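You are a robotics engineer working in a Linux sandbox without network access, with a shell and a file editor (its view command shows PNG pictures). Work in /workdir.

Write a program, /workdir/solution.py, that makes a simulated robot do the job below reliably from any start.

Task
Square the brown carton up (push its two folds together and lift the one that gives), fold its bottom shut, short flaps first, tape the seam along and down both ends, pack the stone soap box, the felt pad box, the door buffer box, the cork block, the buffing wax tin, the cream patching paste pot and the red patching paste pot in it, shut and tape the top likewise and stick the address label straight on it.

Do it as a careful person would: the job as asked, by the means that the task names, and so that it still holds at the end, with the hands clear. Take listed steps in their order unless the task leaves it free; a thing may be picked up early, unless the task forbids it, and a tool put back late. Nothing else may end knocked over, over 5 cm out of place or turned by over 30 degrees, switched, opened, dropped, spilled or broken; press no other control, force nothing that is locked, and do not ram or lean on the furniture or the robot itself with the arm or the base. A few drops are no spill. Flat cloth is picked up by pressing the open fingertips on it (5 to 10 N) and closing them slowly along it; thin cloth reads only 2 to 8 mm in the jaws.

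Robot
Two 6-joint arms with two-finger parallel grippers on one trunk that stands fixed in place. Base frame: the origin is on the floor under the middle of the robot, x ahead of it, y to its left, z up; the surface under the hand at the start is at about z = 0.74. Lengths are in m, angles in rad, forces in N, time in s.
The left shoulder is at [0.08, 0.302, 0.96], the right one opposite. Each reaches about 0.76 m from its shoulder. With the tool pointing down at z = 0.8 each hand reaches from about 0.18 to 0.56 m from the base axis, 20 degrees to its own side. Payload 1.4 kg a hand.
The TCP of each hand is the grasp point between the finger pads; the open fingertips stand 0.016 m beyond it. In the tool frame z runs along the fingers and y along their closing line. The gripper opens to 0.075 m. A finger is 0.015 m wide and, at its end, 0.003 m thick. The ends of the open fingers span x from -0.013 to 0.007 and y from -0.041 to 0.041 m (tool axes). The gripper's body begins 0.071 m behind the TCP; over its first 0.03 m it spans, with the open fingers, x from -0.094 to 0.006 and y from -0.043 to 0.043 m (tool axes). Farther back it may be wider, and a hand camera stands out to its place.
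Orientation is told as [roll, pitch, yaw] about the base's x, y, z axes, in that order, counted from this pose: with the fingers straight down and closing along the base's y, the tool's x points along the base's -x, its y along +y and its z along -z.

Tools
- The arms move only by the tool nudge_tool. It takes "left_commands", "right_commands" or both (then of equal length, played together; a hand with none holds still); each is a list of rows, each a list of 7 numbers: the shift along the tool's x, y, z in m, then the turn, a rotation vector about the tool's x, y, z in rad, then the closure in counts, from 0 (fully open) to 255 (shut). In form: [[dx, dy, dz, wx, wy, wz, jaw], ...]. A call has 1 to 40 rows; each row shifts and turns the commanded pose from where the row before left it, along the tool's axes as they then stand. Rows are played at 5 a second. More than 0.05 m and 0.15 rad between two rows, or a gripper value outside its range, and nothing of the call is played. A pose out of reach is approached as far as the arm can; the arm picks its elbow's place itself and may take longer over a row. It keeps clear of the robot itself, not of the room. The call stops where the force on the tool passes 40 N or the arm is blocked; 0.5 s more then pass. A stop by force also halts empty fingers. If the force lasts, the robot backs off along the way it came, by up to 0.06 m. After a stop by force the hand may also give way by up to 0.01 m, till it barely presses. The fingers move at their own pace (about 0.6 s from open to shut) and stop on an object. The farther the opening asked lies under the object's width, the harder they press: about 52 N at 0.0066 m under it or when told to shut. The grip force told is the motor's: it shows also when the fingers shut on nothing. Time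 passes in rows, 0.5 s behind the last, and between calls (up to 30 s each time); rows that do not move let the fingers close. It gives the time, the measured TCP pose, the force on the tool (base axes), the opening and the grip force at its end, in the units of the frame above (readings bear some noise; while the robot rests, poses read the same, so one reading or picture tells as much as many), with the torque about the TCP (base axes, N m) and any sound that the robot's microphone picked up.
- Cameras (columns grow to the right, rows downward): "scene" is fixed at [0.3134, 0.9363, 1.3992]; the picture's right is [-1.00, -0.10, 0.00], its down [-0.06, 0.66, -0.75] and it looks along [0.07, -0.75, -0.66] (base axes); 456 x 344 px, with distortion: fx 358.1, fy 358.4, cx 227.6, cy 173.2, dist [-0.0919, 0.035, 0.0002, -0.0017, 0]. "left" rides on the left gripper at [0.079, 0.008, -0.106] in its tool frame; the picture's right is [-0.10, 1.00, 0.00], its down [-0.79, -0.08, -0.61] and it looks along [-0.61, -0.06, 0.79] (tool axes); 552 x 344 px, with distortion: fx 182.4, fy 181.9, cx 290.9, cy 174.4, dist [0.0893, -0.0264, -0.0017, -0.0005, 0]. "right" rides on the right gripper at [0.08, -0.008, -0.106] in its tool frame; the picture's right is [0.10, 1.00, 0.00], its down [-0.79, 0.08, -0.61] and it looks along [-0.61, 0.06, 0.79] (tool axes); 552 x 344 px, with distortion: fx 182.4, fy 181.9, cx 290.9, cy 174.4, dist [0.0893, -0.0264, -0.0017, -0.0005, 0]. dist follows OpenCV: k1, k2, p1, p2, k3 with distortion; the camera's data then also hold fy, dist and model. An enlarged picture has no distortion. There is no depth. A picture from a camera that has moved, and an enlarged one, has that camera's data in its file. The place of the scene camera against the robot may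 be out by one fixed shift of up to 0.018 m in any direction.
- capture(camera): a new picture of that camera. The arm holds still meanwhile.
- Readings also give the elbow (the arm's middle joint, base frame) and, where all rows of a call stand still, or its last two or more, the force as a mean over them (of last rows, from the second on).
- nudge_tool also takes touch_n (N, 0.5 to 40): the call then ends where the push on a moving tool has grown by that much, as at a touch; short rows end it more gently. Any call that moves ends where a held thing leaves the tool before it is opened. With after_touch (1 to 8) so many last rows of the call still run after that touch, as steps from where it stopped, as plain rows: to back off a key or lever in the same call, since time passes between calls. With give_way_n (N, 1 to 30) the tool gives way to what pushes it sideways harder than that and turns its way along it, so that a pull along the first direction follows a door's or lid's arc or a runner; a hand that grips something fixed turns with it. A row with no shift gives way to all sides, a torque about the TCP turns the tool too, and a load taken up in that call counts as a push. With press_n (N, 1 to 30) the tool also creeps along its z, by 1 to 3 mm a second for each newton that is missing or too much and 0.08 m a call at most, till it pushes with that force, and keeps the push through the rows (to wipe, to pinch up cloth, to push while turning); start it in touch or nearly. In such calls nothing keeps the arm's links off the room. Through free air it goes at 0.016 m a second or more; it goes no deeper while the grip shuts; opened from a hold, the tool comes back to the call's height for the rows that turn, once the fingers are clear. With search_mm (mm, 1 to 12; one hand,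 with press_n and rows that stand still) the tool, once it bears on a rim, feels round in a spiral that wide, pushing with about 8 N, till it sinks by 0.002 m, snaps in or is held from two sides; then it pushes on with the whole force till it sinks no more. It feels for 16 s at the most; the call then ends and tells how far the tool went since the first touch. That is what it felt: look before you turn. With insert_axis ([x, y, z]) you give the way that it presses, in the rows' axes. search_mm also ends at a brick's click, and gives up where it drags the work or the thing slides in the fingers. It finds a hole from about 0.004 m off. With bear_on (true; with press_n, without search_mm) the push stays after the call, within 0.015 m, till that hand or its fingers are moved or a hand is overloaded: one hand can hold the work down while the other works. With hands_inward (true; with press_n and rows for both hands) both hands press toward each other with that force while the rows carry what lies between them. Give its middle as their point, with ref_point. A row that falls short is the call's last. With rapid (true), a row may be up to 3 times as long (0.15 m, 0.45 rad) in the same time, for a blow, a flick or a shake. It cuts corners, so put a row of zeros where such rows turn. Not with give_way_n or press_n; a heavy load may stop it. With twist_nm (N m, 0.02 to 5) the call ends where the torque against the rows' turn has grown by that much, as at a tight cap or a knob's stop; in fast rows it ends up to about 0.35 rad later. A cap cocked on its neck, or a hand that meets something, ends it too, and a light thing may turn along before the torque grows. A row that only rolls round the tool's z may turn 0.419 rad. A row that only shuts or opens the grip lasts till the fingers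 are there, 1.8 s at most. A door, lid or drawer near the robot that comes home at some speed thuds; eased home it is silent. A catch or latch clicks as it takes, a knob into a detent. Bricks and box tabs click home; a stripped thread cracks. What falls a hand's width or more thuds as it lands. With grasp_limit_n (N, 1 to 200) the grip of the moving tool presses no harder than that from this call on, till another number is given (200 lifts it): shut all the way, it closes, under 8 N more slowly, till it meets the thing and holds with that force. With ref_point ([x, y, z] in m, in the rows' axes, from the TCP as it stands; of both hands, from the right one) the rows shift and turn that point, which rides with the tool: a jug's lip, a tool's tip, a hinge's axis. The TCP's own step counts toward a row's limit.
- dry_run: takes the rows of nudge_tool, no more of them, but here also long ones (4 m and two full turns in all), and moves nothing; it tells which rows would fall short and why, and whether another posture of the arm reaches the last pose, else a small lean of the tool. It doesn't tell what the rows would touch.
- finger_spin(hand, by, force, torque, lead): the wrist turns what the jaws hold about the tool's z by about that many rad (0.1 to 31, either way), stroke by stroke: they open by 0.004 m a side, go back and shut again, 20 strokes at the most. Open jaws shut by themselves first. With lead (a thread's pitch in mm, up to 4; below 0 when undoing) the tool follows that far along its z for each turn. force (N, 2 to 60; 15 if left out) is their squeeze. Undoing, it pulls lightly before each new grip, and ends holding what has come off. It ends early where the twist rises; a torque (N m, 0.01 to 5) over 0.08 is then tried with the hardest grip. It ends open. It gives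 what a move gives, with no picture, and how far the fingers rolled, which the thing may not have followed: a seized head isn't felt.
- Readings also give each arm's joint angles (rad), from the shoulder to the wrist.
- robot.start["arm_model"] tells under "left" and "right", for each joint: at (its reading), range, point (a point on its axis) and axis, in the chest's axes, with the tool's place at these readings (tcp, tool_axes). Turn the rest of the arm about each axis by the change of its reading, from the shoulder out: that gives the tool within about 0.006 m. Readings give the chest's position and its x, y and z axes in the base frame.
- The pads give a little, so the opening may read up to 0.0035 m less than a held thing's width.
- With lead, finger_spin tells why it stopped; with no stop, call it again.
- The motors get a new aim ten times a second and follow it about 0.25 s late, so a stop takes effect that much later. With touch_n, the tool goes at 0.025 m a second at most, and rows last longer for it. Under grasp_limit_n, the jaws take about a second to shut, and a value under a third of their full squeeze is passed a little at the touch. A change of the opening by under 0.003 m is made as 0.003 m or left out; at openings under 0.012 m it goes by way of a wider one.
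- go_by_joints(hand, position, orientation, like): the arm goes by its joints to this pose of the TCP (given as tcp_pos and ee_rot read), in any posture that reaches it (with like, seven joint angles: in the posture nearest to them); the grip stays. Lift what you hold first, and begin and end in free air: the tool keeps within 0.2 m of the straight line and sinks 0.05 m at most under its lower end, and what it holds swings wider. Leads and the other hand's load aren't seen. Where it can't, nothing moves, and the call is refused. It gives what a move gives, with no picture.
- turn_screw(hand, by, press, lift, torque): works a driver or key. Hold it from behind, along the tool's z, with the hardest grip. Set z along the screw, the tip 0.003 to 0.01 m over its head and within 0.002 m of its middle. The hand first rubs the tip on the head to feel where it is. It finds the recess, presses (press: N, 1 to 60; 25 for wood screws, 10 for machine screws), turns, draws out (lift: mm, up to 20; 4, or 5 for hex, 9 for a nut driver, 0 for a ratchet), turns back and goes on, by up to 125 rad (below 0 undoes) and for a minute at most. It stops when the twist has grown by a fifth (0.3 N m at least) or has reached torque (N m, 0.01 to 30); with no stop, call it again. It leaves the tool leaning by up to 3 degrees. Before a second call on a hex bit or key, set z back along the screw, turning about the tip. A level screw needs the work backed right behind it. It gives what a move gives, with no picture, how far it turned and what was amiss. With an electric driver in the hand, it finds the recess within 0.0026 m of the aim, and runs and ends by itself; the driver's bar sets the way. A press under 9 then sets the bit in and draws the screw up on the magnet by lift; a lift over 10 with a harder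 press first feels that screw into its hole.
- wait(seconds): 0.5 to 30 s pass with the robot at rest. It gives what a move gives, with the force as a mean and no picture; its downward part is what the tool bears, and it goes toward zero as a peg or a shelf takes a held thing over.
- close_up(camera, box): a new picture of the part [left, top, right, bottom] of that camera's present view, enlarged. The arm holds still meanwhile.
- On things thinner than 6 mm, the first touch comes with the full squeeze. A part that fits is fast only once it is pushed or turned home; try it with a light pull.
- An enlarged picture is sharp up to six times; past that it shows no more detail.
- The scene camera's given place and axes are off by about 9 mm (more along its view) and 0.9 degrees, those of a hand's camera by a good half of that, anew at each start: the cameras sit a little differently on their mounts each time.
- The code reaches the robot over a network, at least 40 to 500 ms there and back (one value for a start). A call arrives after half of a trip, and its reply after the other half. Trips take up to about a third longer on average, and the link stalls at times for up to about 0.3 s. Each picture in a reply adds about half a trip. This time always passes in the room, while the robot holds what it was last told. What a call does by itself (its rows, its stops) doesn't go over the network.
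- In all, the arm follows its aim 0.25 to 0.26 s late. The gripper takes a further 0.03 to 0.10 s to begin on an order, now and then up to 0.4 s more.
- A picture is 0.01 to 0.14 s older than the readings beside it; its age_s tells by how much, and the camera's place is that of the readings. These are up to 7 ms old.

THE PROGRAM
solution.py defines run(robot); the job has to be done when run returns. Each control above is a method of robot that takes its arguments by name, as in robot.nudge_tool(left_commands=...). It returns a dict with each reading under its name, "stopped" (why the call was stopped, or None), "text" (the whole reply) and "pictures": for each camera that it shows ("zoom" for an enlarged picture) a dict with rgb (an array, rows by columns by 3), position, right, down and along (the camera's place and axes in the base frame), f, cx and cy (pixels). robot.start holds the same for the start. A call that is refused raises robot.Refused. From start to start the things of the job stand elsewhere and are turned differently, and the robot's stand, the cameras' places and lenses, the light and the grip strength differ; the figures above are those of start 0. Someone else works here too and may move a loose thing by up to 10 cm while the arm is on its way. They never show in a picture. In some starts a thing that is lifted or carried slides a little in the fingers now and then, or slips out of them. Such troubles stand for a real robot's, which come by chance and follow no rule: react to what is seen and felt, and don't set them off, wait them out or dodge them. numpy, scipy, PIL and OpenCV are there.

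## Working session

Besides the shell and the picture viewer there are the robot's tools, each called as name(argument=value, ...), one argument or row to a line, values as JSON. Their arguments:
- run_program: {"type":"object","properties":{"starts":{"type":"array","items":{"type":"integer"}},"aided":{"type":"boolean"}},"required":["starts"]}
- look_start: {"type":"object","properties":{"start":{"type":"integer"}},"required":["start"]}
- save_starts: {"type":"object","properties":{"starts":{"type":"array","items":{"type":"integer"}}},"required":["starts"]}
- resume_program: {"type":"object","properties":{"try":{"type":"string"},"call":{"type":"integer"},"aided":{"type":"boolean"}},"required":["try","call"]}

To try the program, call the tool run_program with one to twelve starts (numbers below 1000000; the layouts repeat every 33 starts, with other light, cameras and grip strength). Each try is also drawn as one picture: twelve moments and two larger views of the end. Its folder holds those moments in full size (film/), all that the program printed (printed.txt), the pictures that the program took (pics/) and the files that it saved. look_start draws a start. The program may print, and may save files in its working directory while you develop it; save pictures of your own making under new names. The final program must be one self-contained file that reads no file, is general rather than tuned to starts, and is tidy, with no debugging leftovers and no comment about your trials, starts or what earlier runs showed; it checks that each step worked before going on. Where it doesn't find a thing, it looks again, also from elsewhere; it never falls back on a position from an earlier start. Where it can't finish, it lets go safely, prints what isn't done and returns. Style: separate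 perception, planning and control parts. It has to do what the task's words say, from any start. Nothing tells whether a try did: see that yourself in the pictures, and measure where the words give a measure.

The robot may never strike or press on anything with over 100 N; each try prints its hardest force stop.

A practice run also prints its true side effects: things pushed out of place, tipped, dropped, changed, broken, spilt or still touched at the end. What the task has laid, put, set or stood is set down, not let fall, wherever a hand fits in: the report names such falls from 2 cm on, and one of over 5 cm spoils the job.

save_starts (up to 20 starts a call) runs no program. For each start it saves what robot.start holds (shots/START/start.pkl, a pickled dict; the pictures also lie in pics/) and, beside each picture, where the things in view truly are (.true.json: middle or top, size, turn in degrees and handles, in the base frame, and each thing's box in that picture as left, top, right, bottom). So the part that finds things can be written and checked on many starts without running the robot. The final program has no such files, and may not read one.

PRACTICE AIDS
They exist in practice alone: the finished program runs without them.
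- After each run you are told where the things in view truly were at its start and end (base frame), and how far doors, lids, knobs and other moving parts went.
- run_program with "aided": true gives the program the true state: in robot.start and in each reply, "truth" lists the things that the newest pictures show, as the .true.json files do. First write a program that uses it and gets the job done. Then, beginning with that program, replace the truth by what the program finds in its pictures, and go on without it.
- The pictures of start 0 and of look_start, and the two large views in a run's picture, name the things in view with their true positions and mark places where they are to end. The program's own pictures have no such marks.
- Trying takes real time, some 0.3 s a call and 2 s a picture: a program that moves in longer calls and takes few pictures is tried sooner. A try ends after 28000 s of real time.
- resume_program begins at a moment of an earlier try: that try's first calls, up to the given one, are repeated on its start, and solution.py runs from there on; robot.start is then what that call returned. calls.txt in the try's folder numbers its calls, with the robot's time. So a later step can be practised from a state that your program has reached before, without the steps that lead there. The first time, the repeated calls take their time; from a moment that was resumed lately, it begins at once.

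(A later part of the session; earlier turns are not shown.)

```bash
cd /workdir; cat shots/9/pics/000_scene.true.json | head -c 6000; ls shots/9 shots/9/pics
```

```text
{"time_s": 0.0, "things": [{"name": "brown carton", "centre": [0.498, -0.03, 0.742], "size": [0.22, 0.101, 0.004], "yaw": -98.0, "tilt": 0, "foot_top_z": [0.74, 0.743]}, {"name": "stone soap box", "centre": [0.429, 0.272, 0.754], "size": [0.075, 0.048, 0.028], "yaw": -140.0, "tilt": 0, "foot_top_z": [0.74, 0.768], "box": [158, 127, 178, 143]}, {"name": "brown carton inside", "top": [0.454, -0.024, 0.818], "size": [0.208, 0.138], "yaw": -98.0}, {"name": "felt pad box", "centre": [0.559, 0.254, 0.756], "size": [0.062, 0.045, 0.032], "yaw": 136.0, "tilt": 0, "foot_top_z": [0.74, 0.772], "box": [190, 121, 207, 135]}, {"name": "door buffer box", "centre": [0.51, 0.42, 0.752], "size": [0.055, 0.04, 0.025], "yaw": 135.0, "tilt": 0, "foot_top_z": [0.74, 0.765], "box": [168, 107, 182, 118]}, {"name": "cork block", "centre": [0.682, 0.232, 0.753], "size": [0.045, 0.07, 0.026], "yaw": 36.0, "tilt": 0, "foot_top_z": [0.74, 0.766], "box": [217, 117, 235, 130]}, {"name": "buffing wax tin", "centre": [0.374, 0.162, 0.755], "size": [0.054, 0.054, 0.03], "yaw": 38.0, "tilt": 0, "foot_top_z": [0.74, 0.77], "box": [156, 146, 171, 159]}, {"name": "patching paste pot", "centre": [0.417, 0.404, 0.76], "size": [0.046, 0.046, 0.04], "yaw": 57.0, "tilt": 0, "foot_top_z": [0.74, 0.78], "box": [151, 117, 162, 124]}, {"name": "patching paste pot", "centre": [0.702, 0.341, 0.76], "size": [0.046, 0.046, 0.04], "yaw": -101.0, "tilt": 0, "foot_top_z": [0.74, 0.78], "box": [215, 104, 225, 116]}, {"name": "address label", "centre": [0.611, -0.557, 0.815], "size": [0.076, 0.114, 0.0], "yaw": -79.0, "tilt": 0, "foot_top_z": [0.814, 0.816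], "box": [312, 246, 364, 292]}, {"name": "brown carton front bottom flap", "centre": [0.41, -0.018, 0.742], "handles": [[0.386, 0.022, 0.742]], "moves": "turns", "axis": [0.14, 0.99, 0.0], "pivot": [0.448, -0.023, 0.742], "now": 0.0, "shut_open": [90.0, 0.0], "box": [173, 164, 201, 205]}, {"name": "brown carton back bottom flap", "centre": [0.389, -0.166, 0.751], "handles": [[0.355, -0.198, 0.751]], "moves": "turns", "axis": [-0.14, -0.99, 0.0], "pivot": [0.427, -0.172, 0.751], "now": 0.0, "shut_open": [90.0, 0.0], "box": [181, 184, 221, 239]}, {"name": "brown carton left bottom flap", "centre": [0.419, 0.016, 0.748], "handles": [[0.386, -0.003, 0.749]], "moves": "turns", "axis": [-0.14, -0.99, 0.03], "pivot": [0.457, 0.011, 0.748], "now": 0.0, "shut_open": [90.0, 0.0], "box": [174, 159, 203, 189]}, {"name": "brown carton back wall", "centre": [0.477, -0.179, 0.751], "moves": "turns", "axis": [-0.99, 0.14, 0.0], "pivot": [0.462, -0.288, 0.749], "now": 178.0, "shut_open": [90.0, 0.0], "box": [202, 178, 253, 233]}, {"name": "brown carton left wall", "centre": [0.503, 0.005, 0.748], "moves": "turns", "axis": [-0.99, 0.14, 0.0], "pivot": [0.493, -0.07, 0.749], "now": 2.0, "shut_open": [90.0, 0.0], "box": [194, 153, 228, 184]}, {"name": "brown carton right wall", "centre": [0.472, -0.214, 0.744], "moves": "turns", "axis": [-0.99, 0.14, 0.0], "pivot": [0.483, -0.139, 0.743], "now": 2.0, "shut_open": [90.0, 0.0], "box": [223, 225, 252, 233]}]}shots/9:
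pics
start.pkl

shots/9/pics:
000_left.json
000_left.png
000_left.true.json
000_right.json
000_right.png
000_right.true.json
000_scene.json
000_scene.png
000_scene.true.json
```

View /workdir/runs/003_start8/pics/001_zoom.png

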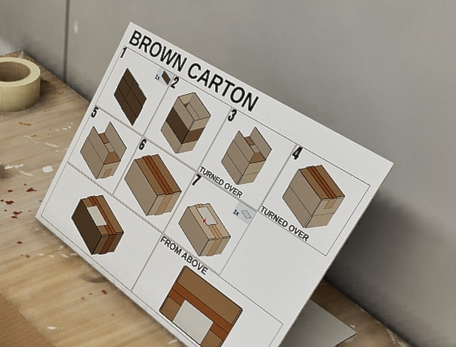

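View /workdir/tmp/lay0.png

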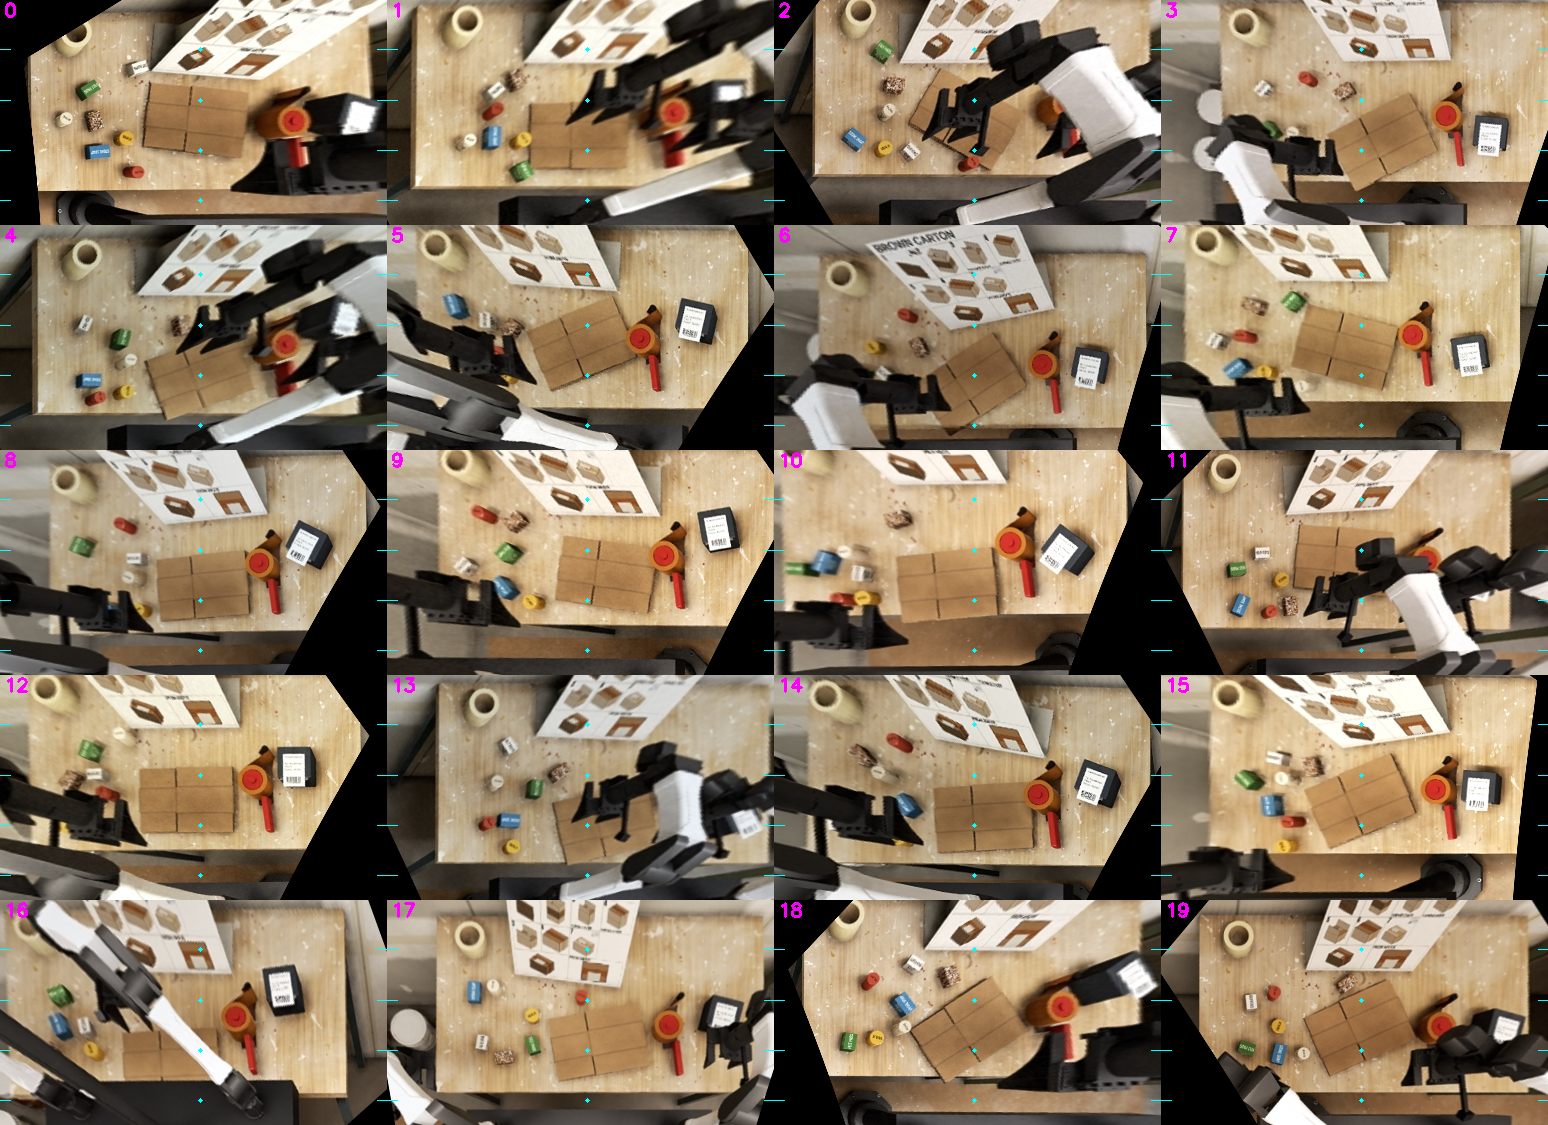

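```bash
cd /workdir; cat runs/018_start9/log.txt | cut -c1-260 | tail -50; echo ======; cat runs/019_start9/log.txt | cut -c1-260 | head -30; echo; cat runs/017_start9/solution.py
```

```text
[0.5125 0.09   0.74  ] 24.507405230129717
#85 above t=150.4 rt=1.8 l p=[0.453 0.186 1.032] e=[-1.  1. -1.] re=[ 0.2  0.8 -0.1] F=[6.3, -2.0, 3.2] w=0.0495 g=0.0
#85 above t=150.4 rt=1.8 r p=[ 0.517 -0.03   1.033] e=[-0. -1.  0.] re=[-0.1  0.  -0.3] F=[-5.8, -3.5, -3.1] w=0.0499 g=0.0
#86 in t=152.0 rt=2.1 l p=[0.453 0.186 0.978] e=[-1.  1. -0.] re=[0.1 0.4 0.2] F=[1.6, 0.0, 2.8] w=0.0495 g=0.0
#86 in t=152.0 rt=2.1 r p=[ 0.518 -0.03   0.978] e=[ 1. -0.  0.] re=[-0.1 -0.1 -0. ] F=[6.1, 4.4, 4.1] w=0.0499 g=0.1
   where  bbf=0 bc[0.439, 0.069, 0.866] y-65.0 t90 fbf=-1 lbf=1 lw[0.466, 0.192, 0.866]=81 rbf=1 rw[0.559, -0.012, 0.866]=81
#87 pinch t=155.7 rt=7.2 l p=[0.456 0.183 0.978] e=[ 2. -2.  0.] re=[-0.8 -0.5  0.5] F=[2.6, -0.5, 2.2] w=0.003 g=27.0
#87 pinch t=155.7 rt=7.2 r p=[ 0.516 -0.024  0.977] e=[-1.  5. -1.] re=[1.1 0.2 1. ] F=[5.1, 4.0, 2.3] w=0.003 g=27.0
   where  bbf=0 bc[0.439, 0.062, 0.867] y-65.0 t90 fbf=-2 lbf=-1 lw[0.466, 0.187, 0.867]=83 rbf=-0 rw[0.559, -0.016, 0.867]=83
#88 moved t=157.9 rt=5.0 l p=[0.435 0.128 0.98 ] e=[ 0. -4. -1.] re=[-1.3  0.3 -0.2] F=[5.5, -4.7, 2.6] w=0.003 g=26.6
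#88 moved t=157.9 rt=5.0 r p=[ 0.434 -0.086  0.979] e=[-1.  6. -2.] re=[1.  0.8 0.8] F=[5.2, 3.8, 0.3] w=0.003 g=27.3
   where  bbf=0 bc[0.385, 0.015, 0.87] y-81.0 t91 fbf=-2 lbf=-1 lw[0.445, 0.126, 0.868]=82 rbf=-1 rw[0.479, -0.095, 0.871]=82
#89 open t=159.9 rt=3.0 l p=[0.435 0.128 0.979] e=[ 0. -4. -2.] re=[-1.4  0.4 -0.2] F=[0.3, 0.3, 1.0] w=0.0299 g=0.0
#89 open t=159.9 rt=3.0 r p=[ 0.435 -0.09   0.98 ] e=[ 0.  2. -1.] re=[0.1 0.  0. ] F=[4.7, 4.3, 2.6] w=0.0299 g=0.0
   where  bbf=0 bc[0.384, 0.015, 0.866] y-81.0 t90 fbf=-1 lbf=-1 lw[0.443, 0.127, 0.866]=82 rbf=-1 rw[0.478, -0.094, 0.866]=82
   where  bbf=0 bc[0.384, 0.015, 0.866] y-81.0 t90 fbf=-1 lbf=-1 lw[0.443, 0.127, 0.866]=82 rbf=-1 rw[0.478, -0.094, 0.866]=82
[0.4605 0.0165 0.74  ] 8.999251045839278
   where 20 bbf=0 bc[0.386, 0.009, 0.866] y-80.0 t90 fbf=-1 lbf=5 lw[0.444, 0.121, 0.866]=82 rbf=5 rw[0.482, -0.099, 0.866]=82
   where 50 bbf=-0 bc[0.388, 0.009, 0.866] y-80.0 t90 fbf=-1 lbf=24 lw[0.447, 0.122, 0.866]=82 rbf=21 rw[0.484, -0.099, 0.866]=82
   where 80 bbf=-4 bc[0.392, 0.01, 0.866] y-80.0 t90 fbf=-5 lbf=45 lw[0.451, 0.122, 0.866]=82 rbf=42 rw[0.488, -0.098, 0.866]=82
   where 100 bbf=-6 bc[0.397, 0.008, 0.866] y-80.0 t90 fbf=-5 lbf=52 lw[0.455, 0.122, 0.866]=83 rbf=55 rw[0.492, -0.099, 0.866]=83
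#97 100 t=170.3 rt=1.9 l p=[0.458 0.088 0.952] e=[14. 17. 27.] re=[ 1.4 -4.8  2. ] F=[-4.0, 7.6, 5.8] w=0.0 g=33.0
#97 100 t=170.3 rt=1.9 r p=[ 0.475 -0.052  0.955] e=[ 14. -12.  31.] re=[-0.6 -5.2 -1.6] F=[-3.6, -5.4, 10.3] w=0.0 g=7.8
   where 70 bbf=-4 bc[0.392, 0.006, 0.866] y-81.0 t90 fbf=-2 lbf=48 lw[0.451, 0.122, 0.866]=85 rbf=55 rw[0.487, -0.099, 0.866]=85
   where 40 bbf=-2 bc[0.39, 0.005, 0.866] y-81.0 t90 fbf=-1 lbf=27 lw[0.449, 0.122, 0.866]=85 rbf=31 rw[0.485, -0.099, 0.866]=85
   where 20 bbf=-2 bc[0.39, 0.006, 0.866] y-81.0 t90 fbf=-1 lbf=25 lw[0.449, 0.122, 0.866]=85 rbf=28 rw[0.485, -0.099, 0.866]=85
   where 60 bbf=-2 bc[0.39, 0.006, 0.866] y-81.0 t90 fbf=-1 lbf=40 lw[0.449, 0.122, 0.866]=85 rbf=45 rw[0.485, -0.099, 0.866]=85
#102 60 t=176.2 rt=2.2 l p=[0.451 0.087 0.972] e=[6. 5. 9.] re=[-0.9 -2.1  0.1] F=[-6.1, 5.1, -2.0] w=0.0 g=33.2
#102 60 t=176.2 rt=2.2 r p=[ 0.471 -0.052  0.973] e=[ 5. -1. 10.] re=[ 0.8 -1.9 -0.3] F=[-7.4, -5.9, -1.5] w=0.0 g=8.6
   where 90 bbf=-4 bc[0.391, 0.006, 0.866] y-81.0 t90 fbf=-3 lbf=60 lw[0.45, 0.122, 0.866]=85 rbf=63 rw[0.486, -0.099, 0.866]=85
#103 90 t=177.6 rt=2.5 l p=[0.454 0.073 0.958] e=[ 8.  2. 22.] re=[-1.7 -3.3 -0.1] F=[-6.0, 6.1, 3.1] w=0.0 g=32.2
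#103 90 t=177.6 rt=2.5 r p=[ 0.47  -0.039  0.958] e=[ 6.  1. 22.] re=[ 1.7 -3.3 -0.2] F=[-5.3, -4.6, 4.5] w=0.0 g=8.2
  CLIPPED ['row 2 (row 2: the arm would meet the other arm; short by 0.011 m and 0.052 rad)']
   where 120 bbf=-2 bc[0.392, 0.004, 0.866] y-81.0 t90 fbf=-2 lbf=73 lw[0.452, 0.124, 0.866]=88 rbf=92 rw[0.486, -0.098, 0.866]=88
#105 120 t=179.5 rt=1.7 l p=[0.457 0.068 0.947] e=[0. 0. 0.] re=[0. 0. 0.] F=[-0.2, 0.6, 1.3] w=0.0 g=32.8
#105 120 t=179.5 rt=1.7 r p=[ 0.469 -0.033  0.93 ] e=[ 4. 11. 24.] re=[ 4.8 -1.8  1.1] F=[0.4, 1.0, 5.6] w=0.0 g=8.4
   where 140 bc[0.392, 0.004, 0.866] y-81.0 t90 bw[0.544, 0.021, 0.866]=92 fbf=-2 lbf=118 lw[0.451, 0.123, 0.866]=88 rbf=113 rw[0.485, -0.098, 0.866]=88
#106 140 t=181.5 rt=4.0 l p=[0.456 0.072 0.903] e=[ 12. -15.  14.] re=[-3.8 -3.6 -0.3] F=[1.1, -1.5, 6.2] w=0.0 g=32.9
#106 140 t=181.5 rt=4.0 r p=[ 0.47  -0.038  0.911] e=[ 3. 17. 21.] re=[ 5.8 -1.1  1.4] F=[4.7, 5.6, 3.3] w=0.0 g=8.8
   where 155 bc[0.39, 0.004, 0.866] y-81.0 t90 bw[0.543, 0.021, 0.866]=92 fbf=-1 lbf=133 lw[0.45, 0.123, 0.866]=88 rbf=133 rw[0.484, -0.098, 0.866]=88
#107 155 t=182.7 rt=1.9 l p=[0.453 0.08  0.893] e=[ 11. -18.  12.] re=[-3.7 -3.2 -0.2] F=[6.5, -6.8, 2.9] w=0.0 g=32.8
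#107 155 t=182.7 rt=1.9 r p=[ 0.47  -0.048  0.894] e=[ 1. 19. 14.] re=[ 5.8 -0.3  1.6] F=[6.2, 7.4, 2.9] w=0.0 g=8.5
  CLIPPED ['row 3 (row 3: the arm would meet the other arm; short by 0.008 m and 0.052 rad)']
======
#94 0.1 0.045 t=165.9 rt=2.4 l p=[0.46  0.126 0.976] e=[-0.  4.  1.] re=[ 0.7 -0.2  0.2] F=[-6.3, 3.7, -2.8] w=0.0 g=32.8
#94 0.1 0.045 t=165.9 rt=2.4 r p=[ 0.478 -0.092  0.976] e=[-1. -4.  1.] re=[-0.2 -0.3 -0.2] F=[-6.9, -3.7, -2.2] w=0.0 g=8.6
   where  bbf=0 bc[0.385, 0.012, 0.866] y-81.0 t90 fbf=-1 lbf=3 lw[0.444, 0.124, 0.866]=82 rbf=2 rw[0.479, -0.097, 0.866]=82
#95 0.078 0.04 t=167.3 rt=2.9 l p=[0.462 0.115 0.974] e=[ 0. 17.  4.] re=[ 2.6 -0.6  1.4] F=[-7.5, 6.8, -2.0] w=0.0 g=32.7
#95 0.078 0.04 t=167.3 rt=2.9 r p=[ 0.478 -0.08   0.976] e=[  3. -16.   6.] re=[-2.1 -1.  -1.1] F=[-7.1, -7.5, -1.8] w=0.0 g=8.6
   where  bbf=0 bc[0.386, 0.013, 0.866] y-81.0 t90 fbf=-1 lbf=12 lw[0.446, 0.124, 0.866]=82 rbf=11 rw[0.48, -0.097, 0.866]=82
#96 0.078 0.02 t=168.6 rt=2.4 l p=[0.465 0.114 0.96 ] e=[ 3. 17.  9.] re=[ 2.8 -1.2  1.5] F=[0.3, 4.1, 6.1] w=0.0 g=32.9
#96 0.078 0.02 t=168.6 rt=2.4 r p=[ 0.481 -0.083  0.959] e=[  5. -20.   8.] re=[-2.7 -1.4 -1.6] F=[1.0, -3.5, 5.3] w=0.0 g=8.7
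   where  bbf=0 bc[0.387, 0.013, 0.866] y-81.0 t90 fbf=-1 lbf=14 lw[0.446, 0.123, 0.866]=80 rbf=11 rw[0.482, -0.098, 0.866]=80
#97 0.078 0 t=169.8 rt=2.1 l p=[0.468 0.116 0.944] e=[ 6. 19. 13.] re=[ 3.4 -2.2  2.1] F=[0.8, 4.2, 6.7] w=0.0 g=32.2
#97 0.078 0 t=169.8 rt=2.1 r p=[ 0.483 -0.084  0.944] e=[  8. -21.  13.] re=[-3.2 -2.4 -2.3] F=[0.6, -2.4, 7.3] w=0.0 g=8.4
   where  bbf=-0 bc[0.389, 0.014, 0.866] y-81.0 t90 fbf=-1 lbf=18 lw[0.448, 0.123, 0.866]=79 rbf=13 rw[0.484, -0.098, 0.866]=79
#98 0.078 -0.02 t=171.1 rt=2.8 l p=[0.471 0.119 0.931] e=[ 9. 22. 20.] re=[ 3.8 -3.2  2.8] F=[0.6, 5.2, 9.4] w=0.0 g=32.8
#98 0.078 -0.02 t=171.1 rt=2.8 r p=[ 0.485 -0.086  0.931] e=[ 10. -23.  20.] re=[-3.5 -3.1 -2.6] F=[0.8, -4.8, 10.0] w=0.0 g=8.3
   where  bbf=-0 bc[0.391, 0.017, 0.866] y-80.0 t90 fbf=-2 lbf=21 lw[0.449, 0.124, 0.866]=77 rbf=13 rw[0.486, -0.097, 0.866]=77
#99 0.08 -0.04 t=172.3 rt=2.0 l p=[0.481 0.122 0.926] e=[20. 23. 35.] re=[ 2.6 -5.7  3.7] F=[1.2, 3.7, 16.5] w=0.0 g=32.5
#99 0.08 -0.04 t=172.3 rt=2.0 r p=[ 0.495 -0.085  0.931] e=[ 19. -20.  40.] re=[-1.3 -5.4 -3.5] F=[2.4, -3.8, 18.5] w=0.0 g=7.7
   where  bbf=-0 bc[0.399, 0.019, 0.866] y-80.0 t90 fbf=-2 lbf=21 lw[0.458, 0.125, 0.866]=77 rbf=12 rw[0.494, -0.096, 0.866]=77
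   where -0.02 bbf=-0 bc[0.392, 0.018, 0.866] y-80.0 t90 fbf=-3 lbf=21 lw[0.45, 0.124, 0.866]=77 rbf=12 rw[0.487, -0.097, 0.866]=77
   where 0.0 bbf=-1 bc[0.379, 0.019, 0.875] y-79.0 t92 fbf=-3 lbf=21 lw[0.435, 0.124, 0.874]=75 rbf=12 rw[0.477, -0.096, 0.872]=75
   where 0.03 bbf=-1 bc[0.378, 0.019, 0.902] y-79.0 t92 fbf=-3 lbf=21 lw[0.434, 0.124, 0.9]=75 rbf=12 rw[0.476, -0.096, 0.898]=75
   where 0.06 bbf=-1 bc[0.382, 0.019, 0.909] y-78.0 t84 fbf=-4 lbf=21 lw[0.435, 0.124, 0.916]=74 rbf=13 rw[0.481, -0.095, 0.917]=74
   where 0.1 bbf=-1 bc[0.38, 0.018, 0.941] y-77.0 t86 fbf=-4 lbf=20 lw[0.432, 0.122, 0.943]=73 rbf=10 rw[0.481, -0.096, 0.953]=73
   where  bbf=-1 bc[0.379, 0.018, 0.942] y-77.0 t86 fbf=-4 lbf=20 lw[0.431, 0.122, 0.942]=73 rbf=10 rw[0.48, -0.096, 0.953]=73
#109 pre t=188.9 rt=1.9 l p=[0.547 0.078 0.987] e=[-1. -1.  5.] re=[-1.  -0.2 -0.4] F=[7.6, -1.2, 4.7] w=0.0 g=32.6
#109 pre t=188.9 rt=1.9 r p=[ 0.352 -0.058  0.983] e=[-0. -2.  0.] re=[-0.4  0.6 -0. ] F=[0.6, 0.5, 2.1] w=0.0 g=8.5
   where  bbf=-1 bc[0.434, 0.084, 0.868] y-126.0 t91 fbf=-1 lbf=9 lw[0.548, 0.115, 0.867]=74 rbf=1 rw[0.416, -0.066, 0.867]=74
#110 0.07 0.05 t=190.5 rt=2.2 l p=[0.508 0.071 0.978] e=[-1.  1. -4.] re=[ 0.1  0.7 -0. ] F=[7.9, -1.2, 2.9] w=0.0 g=33.0
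#110 0.07 0.05 t=190.5 rt=2.2 r p=[ 0.392 -0.048  0.982] e=[ 0. -2. -0.] re=[-0.1 -0.1 -0.1] F=[-6.2, -1.1, -2.6] w=0.0 g=8.7
   where  bbf=-1 bc[0.433, 0.086, 0.866] y-126.0 t90 fbf=-1 lbf=9 lw[0.548, 0.116, 0.866]=74 rbf=1 rw[0.414, -0.064, 0.866]=74

import sys; sys.path.insert(0,'/workdir/dev')
from ctl1 import *
def run(robot):
    g=start(robot,ck='011_start9/ck_sq.pkl')
    c=np.array([0.482,0.048,0.74]);a=-2;l=rot(Z,np.radians(a))@Y;f=rot(Z,np.radians(a))@X
    def pair(H,p): return {h:(H+l*SIDE[h]*0.112,ori(a,p,0)) for h in HANDS}
    G=c-f*0.112+Z*0.066
    g.go(**pair(G-f*0.06+Z*0.16,35),jaw=jawc(0.035))
    g.go(**pair(G-f*0.045+Z*0.01,55));g.show('pre');g.carton()
    g.go(**pair(G,55),step=0.012);g.show('in');where(g)
    for h in HANDS: g.jaw[h]=255
    g.go(**pair(G,55),n=6,grasp_limit_n=3);g.show('pinch');where(g)
    g.cap('left');g.cap('scene')
    rel=G-(c+f*0.1235)
    def at(th,x,lift=0):
        H=c+rot(l,np.radians(th))@rel;H=H+f*((x-H@f));return H+Z*lift
    for th in (20,42):
        g.go(**pair(at(th,0.37),55),step=0.015);g.show(f'th{th}');where(g)
    g.go(**pair(at(th,0.37),55),n=5,grasp_limit_n=25);g.show('squeeze');where(g)
    g.go(**pair(at(66,0.40,0.025),31),step=0.015,turn=0.07);g.show('66');where(g)
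    g.go(**pair(at(90,0.42,0.02),7),step=0.015,turn=0.07);g.show('90');where(g)
    g.cap('scene')
    g.go(**pair(at(90,0.42,-0.002),7),step=0.008);g.show('down');where(g)
    g.go(**pair(at(90,0.42,-0.002),7),n=3,jaw=jawc(0.03));g.show('open');where(g)
    g.go(**pair(at(90,0.41,0.045),20));g.show('up');where(g)
    g.cap('scene');g.cap('left')
    g.ckpt('stand')
```

```bash
cd /workdir; cat dev/calib_fit.py; cat dev/calib_study.py; cat runs/005_start9/solution.py; cat runs/011_start9/solution.py; cat runs/009_start9/solution.py; cat runs/008_start9/solution.py
```

```text
import pickle,sys
from cam0 import *
from scipy.optimize import least_squares
from scipy.sparse import lil_matrix
np.set_printoptions(precision=2,suppress=True,linewidth=170)
def grav(h,q):
    sh,el,wr,ce,tcp,R,ax=arm_chain(h,q)
    piv=[sh,sh,el,wr,ce,ce]
    ms=[(1,1.47,(sh+el)/2),(2,0.98,(el+wr)/2),(3,.47,(wr+ce)/2),(4,.4,ce+R[:,2]*.02),(5,.7,ce+R[:,2]*.09+R[:,0]*0.01)]
    return np.array([sum(np.cross(c-piv[j],[0,0,-9.81*m])@ax[j] for k,m,c in ms if k>=j) for j in range(6)])
def fit(d,sig_eps=0.5,use_g=True):
    M,S,start=pickle.load(open(d+'/matches.pkl','rb'))
    n=len(S);Q=[];E=[];G=[];H=[]
    for h,v,r,cmd in S:
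        p=np.array(r[h+'_tcp_pos']);R=from_rpy(r[h+'_ee_rot'])
        q=np.delete(r[h+'_joint angles'],2);Q.append(q);E.append((R.T@(v.p-p),R.T@v.R));G.append(grav(h,q));H.append(int(h=='right'))
    Em=[(np.mean([E[i][0] for i in range(n) if H[i]==k],0),Rot.from_matrix([E[i][1] for i in range(n) if H[i]==k]).mean().as_matrix()) for k in (0,1)]
    def poses(x):
        out=[]
        for i in range(n):
            a=x[18*H[i]:18*H[i]+18]
            q=Q[i]+np.radians(a[:6]+a[12:18]*G[i]+x[36+6*i:42+6*i])
            c=arm_chain(S[i][0],q)
            out.append((c[4]+c[5]@(Em[H[i]][0]+a[6:9]*1e-3),c[5]@Rot.from_rotvec(np.radians(a[9:12])).as_matrix()@Em[H[i]][1],c))
        return out
    def res(x):
        T=poses(x);r=[]
        for i,j,a,b in M:
            da=a@T[i][1].T;db=b@T[j][1].T
            r.append(((T[i][0]+da*((.74-T[i][0][2])/da[:,2:]))-(T[j][0]+db*((.74-T[j][0][2])/db[:,2:])))[:,:2].ravel()/0.0007)
        pr=np.r_[[4]*6,[4]*3,[.5]*3,[2 if use_g else 1e-3]*6]
        return np.concatenate(r+[x[:18]/pr,x[18:36]/pr,x[36:]/sig_eps])
    N=36+6*n;m=sum(2*len(a[2]) for a in M)
    J=lil_matrix((m+N,N),dtype=int);k=0
    for i,j,a,b in M:
        for t in (i,j): J[k:k+2*len(a),36+6*t:42+6*t]=1;J[k:k+2*len(a),18*H[t]:18*H[t]+18]=1
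        k+=2*len(a)
    for t in range(N): J[m+t,t]=1
    from scipy.optimize._numdiff import approx_derivative,group_columns
    grp=group_columns(J)
    x=np.zeros(N)
    for it in range(8):
        r=res(x);A=approx_derivative(res,x,'2-point',abs_step=1e-4,sparsity=(J,grp)).toarray()
        w=np.ones(len(r))
        if it>1: w[:m]=1/np.sqrt(1+r[:m]**2)
        A=A*w[:,None];x-=np.linalg.solve(A.T@A,A.T@(r*w))
    r=res(x);sd=np.sqrt(np.diag(np.linalg.inv(A.T@A)))
    print(d,'median res mm',np.median(np.abs(r[:m]))*.7)
    T=poses(x)
    for k in (0,1):
        a=x[18*k:18*k+18];print(' off',a[:6],'cam mm',a[6:9],'deg',a[9:12],'comp',a[12:]);a=sd[18*k:18*k+18];print('   sd',a[:6],a[6:9],a[9:12],a[12:])
        idx=[i for i in range(n) if H[i]==k]
        eps=x[36:].reshape(-1,6)[idx];print('   eps sd',eps.std(0))
        dp=np.array([T[i][2][4]-arm_chain(S[i][0],Q[i])[4] for i in idx])*1e3
        dr=np.degrees([rotvec(T[i][2][5]@arm_chain(S[i][0],Q[i])[5].T) for i in idx])
        print('   tcp err',dp.mean(0),dp.std(0),'rot',dr.mean(0),dr.std(0))
    return x,T,S,Q,G,H
if __name__=='__main__':
    for s in (0,9,17):
        o=fit(f'../runs/005_start{s}');pickle.dump(o,open(f'../runs/005_start{s}/fit.pkl','wb'))
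import pickle,sys,itertools
from cam0 import *
from scipy.optimize import least_squares
from scipy.sparse import lil_matrix
np.set_printoptions(precision=2,suppress=True,linewidth=170)
d=sys.argv[1]
start,shots=pickle.load(open(d+'/shots.pkl','rb'))
X0,X1,Y0,Y1,RES=0.2,0.85,-0.75,0.75,0.001
sift=cv2.SIFT_create(contrastThreshold=0.015)
V=[];F=[]
for h,pic,r,cmd in shots:
    v=View(pic);V.append(v)
    hsv=cv2.cvtColor(v.rgb,cv2.COLOR_RGB2HSV)
    m=(cv2.GaussianBlur(v.rgb.max(2),(0,0),1)>110).astype(np.uint8)*255
    m=cv2.erode(m,np.ones((7,7),np.uint8),borderValue=0)
    o=v.ortho(0.74,X0,X1,Y0,Y1,RES,interp=cv2.INTER_CUBIC);mo=v.ortho(0.74,X0,X1,Y0,Y1,RES,m)
    xs=X1-np.arange(o.shape[0])*RES;ys=Y1-np.arange(o.shape[1])*RES
    dist=np.hypot(xs[:,None]-v.p[0],ys[None]-v.p[1])
    mo[dist>1.3*(v.p[2]-.74)]=0
    for t in start['truth']:
        if 'centre' in t:
            rad=0.05 if 'carton' not in t['name'] else 0.1
            if 'gun' in t['name']: rad=0.0
            cv2.circle(mo,(int((Y1-t['centre'][1])/RES),int((X1-t['centre'][0])/RES)),int(rad/RES),0,-1)
    kp,de=sift.detectAndCompute(o[...,2].copy(),(mo>200).astype(np.uint8))
    kp=[k for k in kp if k.size<20]
    for k in kp: k.angle=0
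    kp=list({k.pt:k for k in kp}.values())
    kp,de=sift.compute(o[...,2].copy(),kp)
    P=np.array([[X1-k.pt[1]*RES,Y1-k.pt[0]*RES,0.74] for k in kp]).reshape(-1,3)
    F.append((P,de,v.local(v.project(P)) if len(P) else None))
M=[]
for i,j in itertools.combinations(range(len(V)),2):
    if len(F[i][0])<10 or len(F[j][0])<10: continue
    D=np.linalg.norm(F[i][0][:,None]-F[j][0][None],axis=2)
    a,b=F[i][1],F[j][1]
    E=np.sqrt(np.maximum((a*a).sum(1)[:,None]+(b*b).sum(1)[None]-2*a@b.T,0));E[D>0.07]=1e4
    o=np.argsort(E,1);ii=np.arange(len(E))
    ok=(E[ii,o[:,0]]<0.75*E[ii,o[:,1]])&(E[ii,o[:,0]]<280)
    if ok.sum()<12: continue
    a,b=ii[ok],o[ok,0]
    H,inl=cv2.findHomography(F[i][0][a,:2],F[j][0][b,:2],cv2.RANSAC,0.0012)
    if H is None or inl.sum()<12: continue
    inl=inl.ravel()>0
    sel=np.random.permutation(inl.sum())[:25]
    M.append((i,j,F[i][2][a[inl]][sel],F[j][2][b[inl]][sel]))
print(len(M),'pairs',np.bincount([m[0] for m in M]+[m[1] for m in M],minlength=len(V)))
pickle.dump((M,[(h,View({k:v for k,v in pic.items() if k!='rgb'}),r,cmd) for h,pic,r,cmd in shots],start),open(d+'/matches.pkl','wb'))
import sys; sys.path.insert(0,'/workdir/dev')
from ctl0 import *
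def run(robot):
    g=Rig(robot); shots=[]
    rng=np.random.default_rng(1)
    def rand(h):
        s=SIDE[h]
        while True:
            p=np.array([rng.uniform(.3,.52),s*rng.uniform(.16,.45),rng.uniform(.88,1.05)])
            R=ori(rng.uniform(-50,50)-s*10,rng.uniform(-10,45),rng.uniform(-25,25),rng.uniform(-60,60))
            if joints_for(h,p,R)[1]>0.12 and abs((p-R[:,2]*.17-R[:,0]*.05)[1])>.15 and min(joints_for(h,*w)[1] for w in g.line(g.cmd[h],(p,R),8))>0.0: return p,R
    g.go(right=([0.36,-0.25,0.97],ori(10,15)),left=([0.36,0.3,0.97],ori(0,15)))
    for i in range(22):
        g.go(left=rand('left'),right=rand('right'))
        g.call('wait',seconds=0.5)
        g.show('p')
        for h in HANDS:
            r=g.cap(h); shots.append((h,r['pictures'][h],{k:v for k,v in g.r.items() if k!='pictures'},g.cmd[h]))
    pickle.dump((robot.start,shots),open('shots.pkl','wb'))
    g.save()
import sys; sys.path.insert(0,'/workdir/dev')
from ctl1 import *
def run(robot):
    g=start(robot,ck='010_start9/ck_130.pkl')
    for h in HANDS: g.bias[h]*=0
    c=np.array([0.477,0.020,0.74]);a=-2;l=rot(Z,np.radians(a))@Y;f=rot(Z,np.radians(a))@X
    RR=ori(a,0,25)
    hinge=c-l*0.11
    def arc(an,dr=0,R=RR):
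        an_=np.radians(an);e=-l*np.cos(an_)+Z*np.sin(an_)
        return (hinge+e*(0.15+dr)+Z*0.018+l*0.012,R)
    g.go(left=([0.40,0.33,1.0],ori(-30,20,0)),step=.03)
    for an in (140,148):
        g.go(right=arc(an,-0.005),step=.01);g.show(f'a{an}',['right']);g.carton()
    g.grip('right',0);g.carton('open')
    for i in range(5):
        g.rel('right',Z*0.03-l*0.01);g.carton(f'up{i}')
    g.call('wait',seconds=5);g.carton('5s')
    g.call('wait',seconds=20);g.carton('25s')
    g.cap('scene');g.cap('left')
    g.ckpt('sq')
import sys; sys.path.insert(0,'/workdir/dev')
from ctl1 import *
def run(robot):
    g=start(robot,ck='008_start9/ck_down.pkl')
    g.bias['right']*=0
    c,a,l,f=frame(g)
    RL=ori(a,0,-25);RR=ori(a,0,25)
    w=0.035
    tipR=lambda p,R:(p-R@[0,-w/2-.002,0.016],R)
    g.go(right=tipR(c-l*.255+Z*0.0,RR),step=.004);g.show('touch');g.carton()
    g.go(right=tipR(c-l*.225+Z*0.0,RR),step=.004);g.show(f'push');g.carton()
    g.cap('right');g.cap('left')
    c,a,l,f=frame(g)
    hinge=c-l*0.11
    for an in (5,10,15,20,35,50,65,80,90,100):
        an_=np.radians(an)
        g.go(right=tipR(hinge+(-l*np.cos(an_)+Z*np.sin(an_))*0.148+l*np.interp(an,[10,50],[.022,.008]),RR),step=.008);g.show(f'a{an}',['right']);g.carton()
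        if an in (20,50,90): g.cap('left');g.cap('scene')
    g.ckpt('up')
    g.rel('right',-l*0.1+Z*.02,step=.01);g.show('away');g.cap('scene');g.carton()
    g.call('wait',seconds=3);g.carton()
import sys; sys.path.insert(0,'/workdir/dev')
from ctl1 import *
def frame(g):
    t=g.T['brown carton'];c=np.array(t['centre']);c[2]=0.74;a=t['yaw']+90
    return c,a,rot(Z,np.radians(a))@Y,rot(Z,np.radians(a))@X
tip=lambda p,R:(p-R@[0,0,0.016],R)
def run(robot):
    g=start(robot,'005_start9')
    c,a,l,f=frame(g)
    def two(c,a,z):
        l=rot(Z,np.radians(a))@Y
        return dict(left=tip(c+l*.07+Z*z,ori(a,0,-15)),right=tip(c-l*.17+Z*z,ori(a,0,15)))
    g.go(**two(c,a,.08),jaw=255,free=True)
    g.go(**two(c,a,.025),free=True);g.show('near')
    g.go(**two(c,a,0.002),step=.01);g.show('press')
    c2=np.array([0.47,0.015,0.74])
    g.go(**two(c2,0,0.002),step=.01);g.show('drag');g.carton()
    g.go(**two(c2,0,0.06))
    c,a,l,f=frame(g)
    RL=ori(a,0,-25);RR=ori(a,0,25)
    w=0.035
    tipR=lambda p,R:(p-R@[0,-w/2-.002,0.016],R)
    pl=c+l*0.125;pr=c-l*0.275
    g.go(left=tip(pl+Z*.05,RL),right=tipR(pr+Z*.05,RR),jaw={'left':255,'right':jawc(w)},free=True)
    g.go(left=tip(pl+Z*.015,RL),right=tipR(pr+Z*.015,RR),free=True);g.show('near')
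    for z in (0.005,0,-0.005):
        g.go(left=tip(pl+Z*z,RL),right=tipR(pr+Z*z,RR));g.show(f'z{z}')
    g.ckpt('down')
    hinge=c-l*0.11
    g.go(left=tip(c+l*.108-Z*.006,RL),right=tipR(c-l*.25+Z*-0.003,RR),step=.004);g.show(f'push');g.carton()
    g.cap('right');g.cap('left')
    for an in (5,10,20,35,50,65,80,90,100):
        an_=np.radians(an)
        g.go(right=tipR(hinge+(-l*np.cos(an_)+Z*np.sin(an_))*0.138,RR),step=.008);g.show(f'a{an}');g.carton()
        if an in (20,50,90): g.cap('left');g.cap('scene')
    g.ckpt('up')
    g.rel('right',-l*0.1+Z*.02,step=.01);g.show('away');g.cap('scene');g.carton()
    g.call('wait',seconds=3);g.carton()
```

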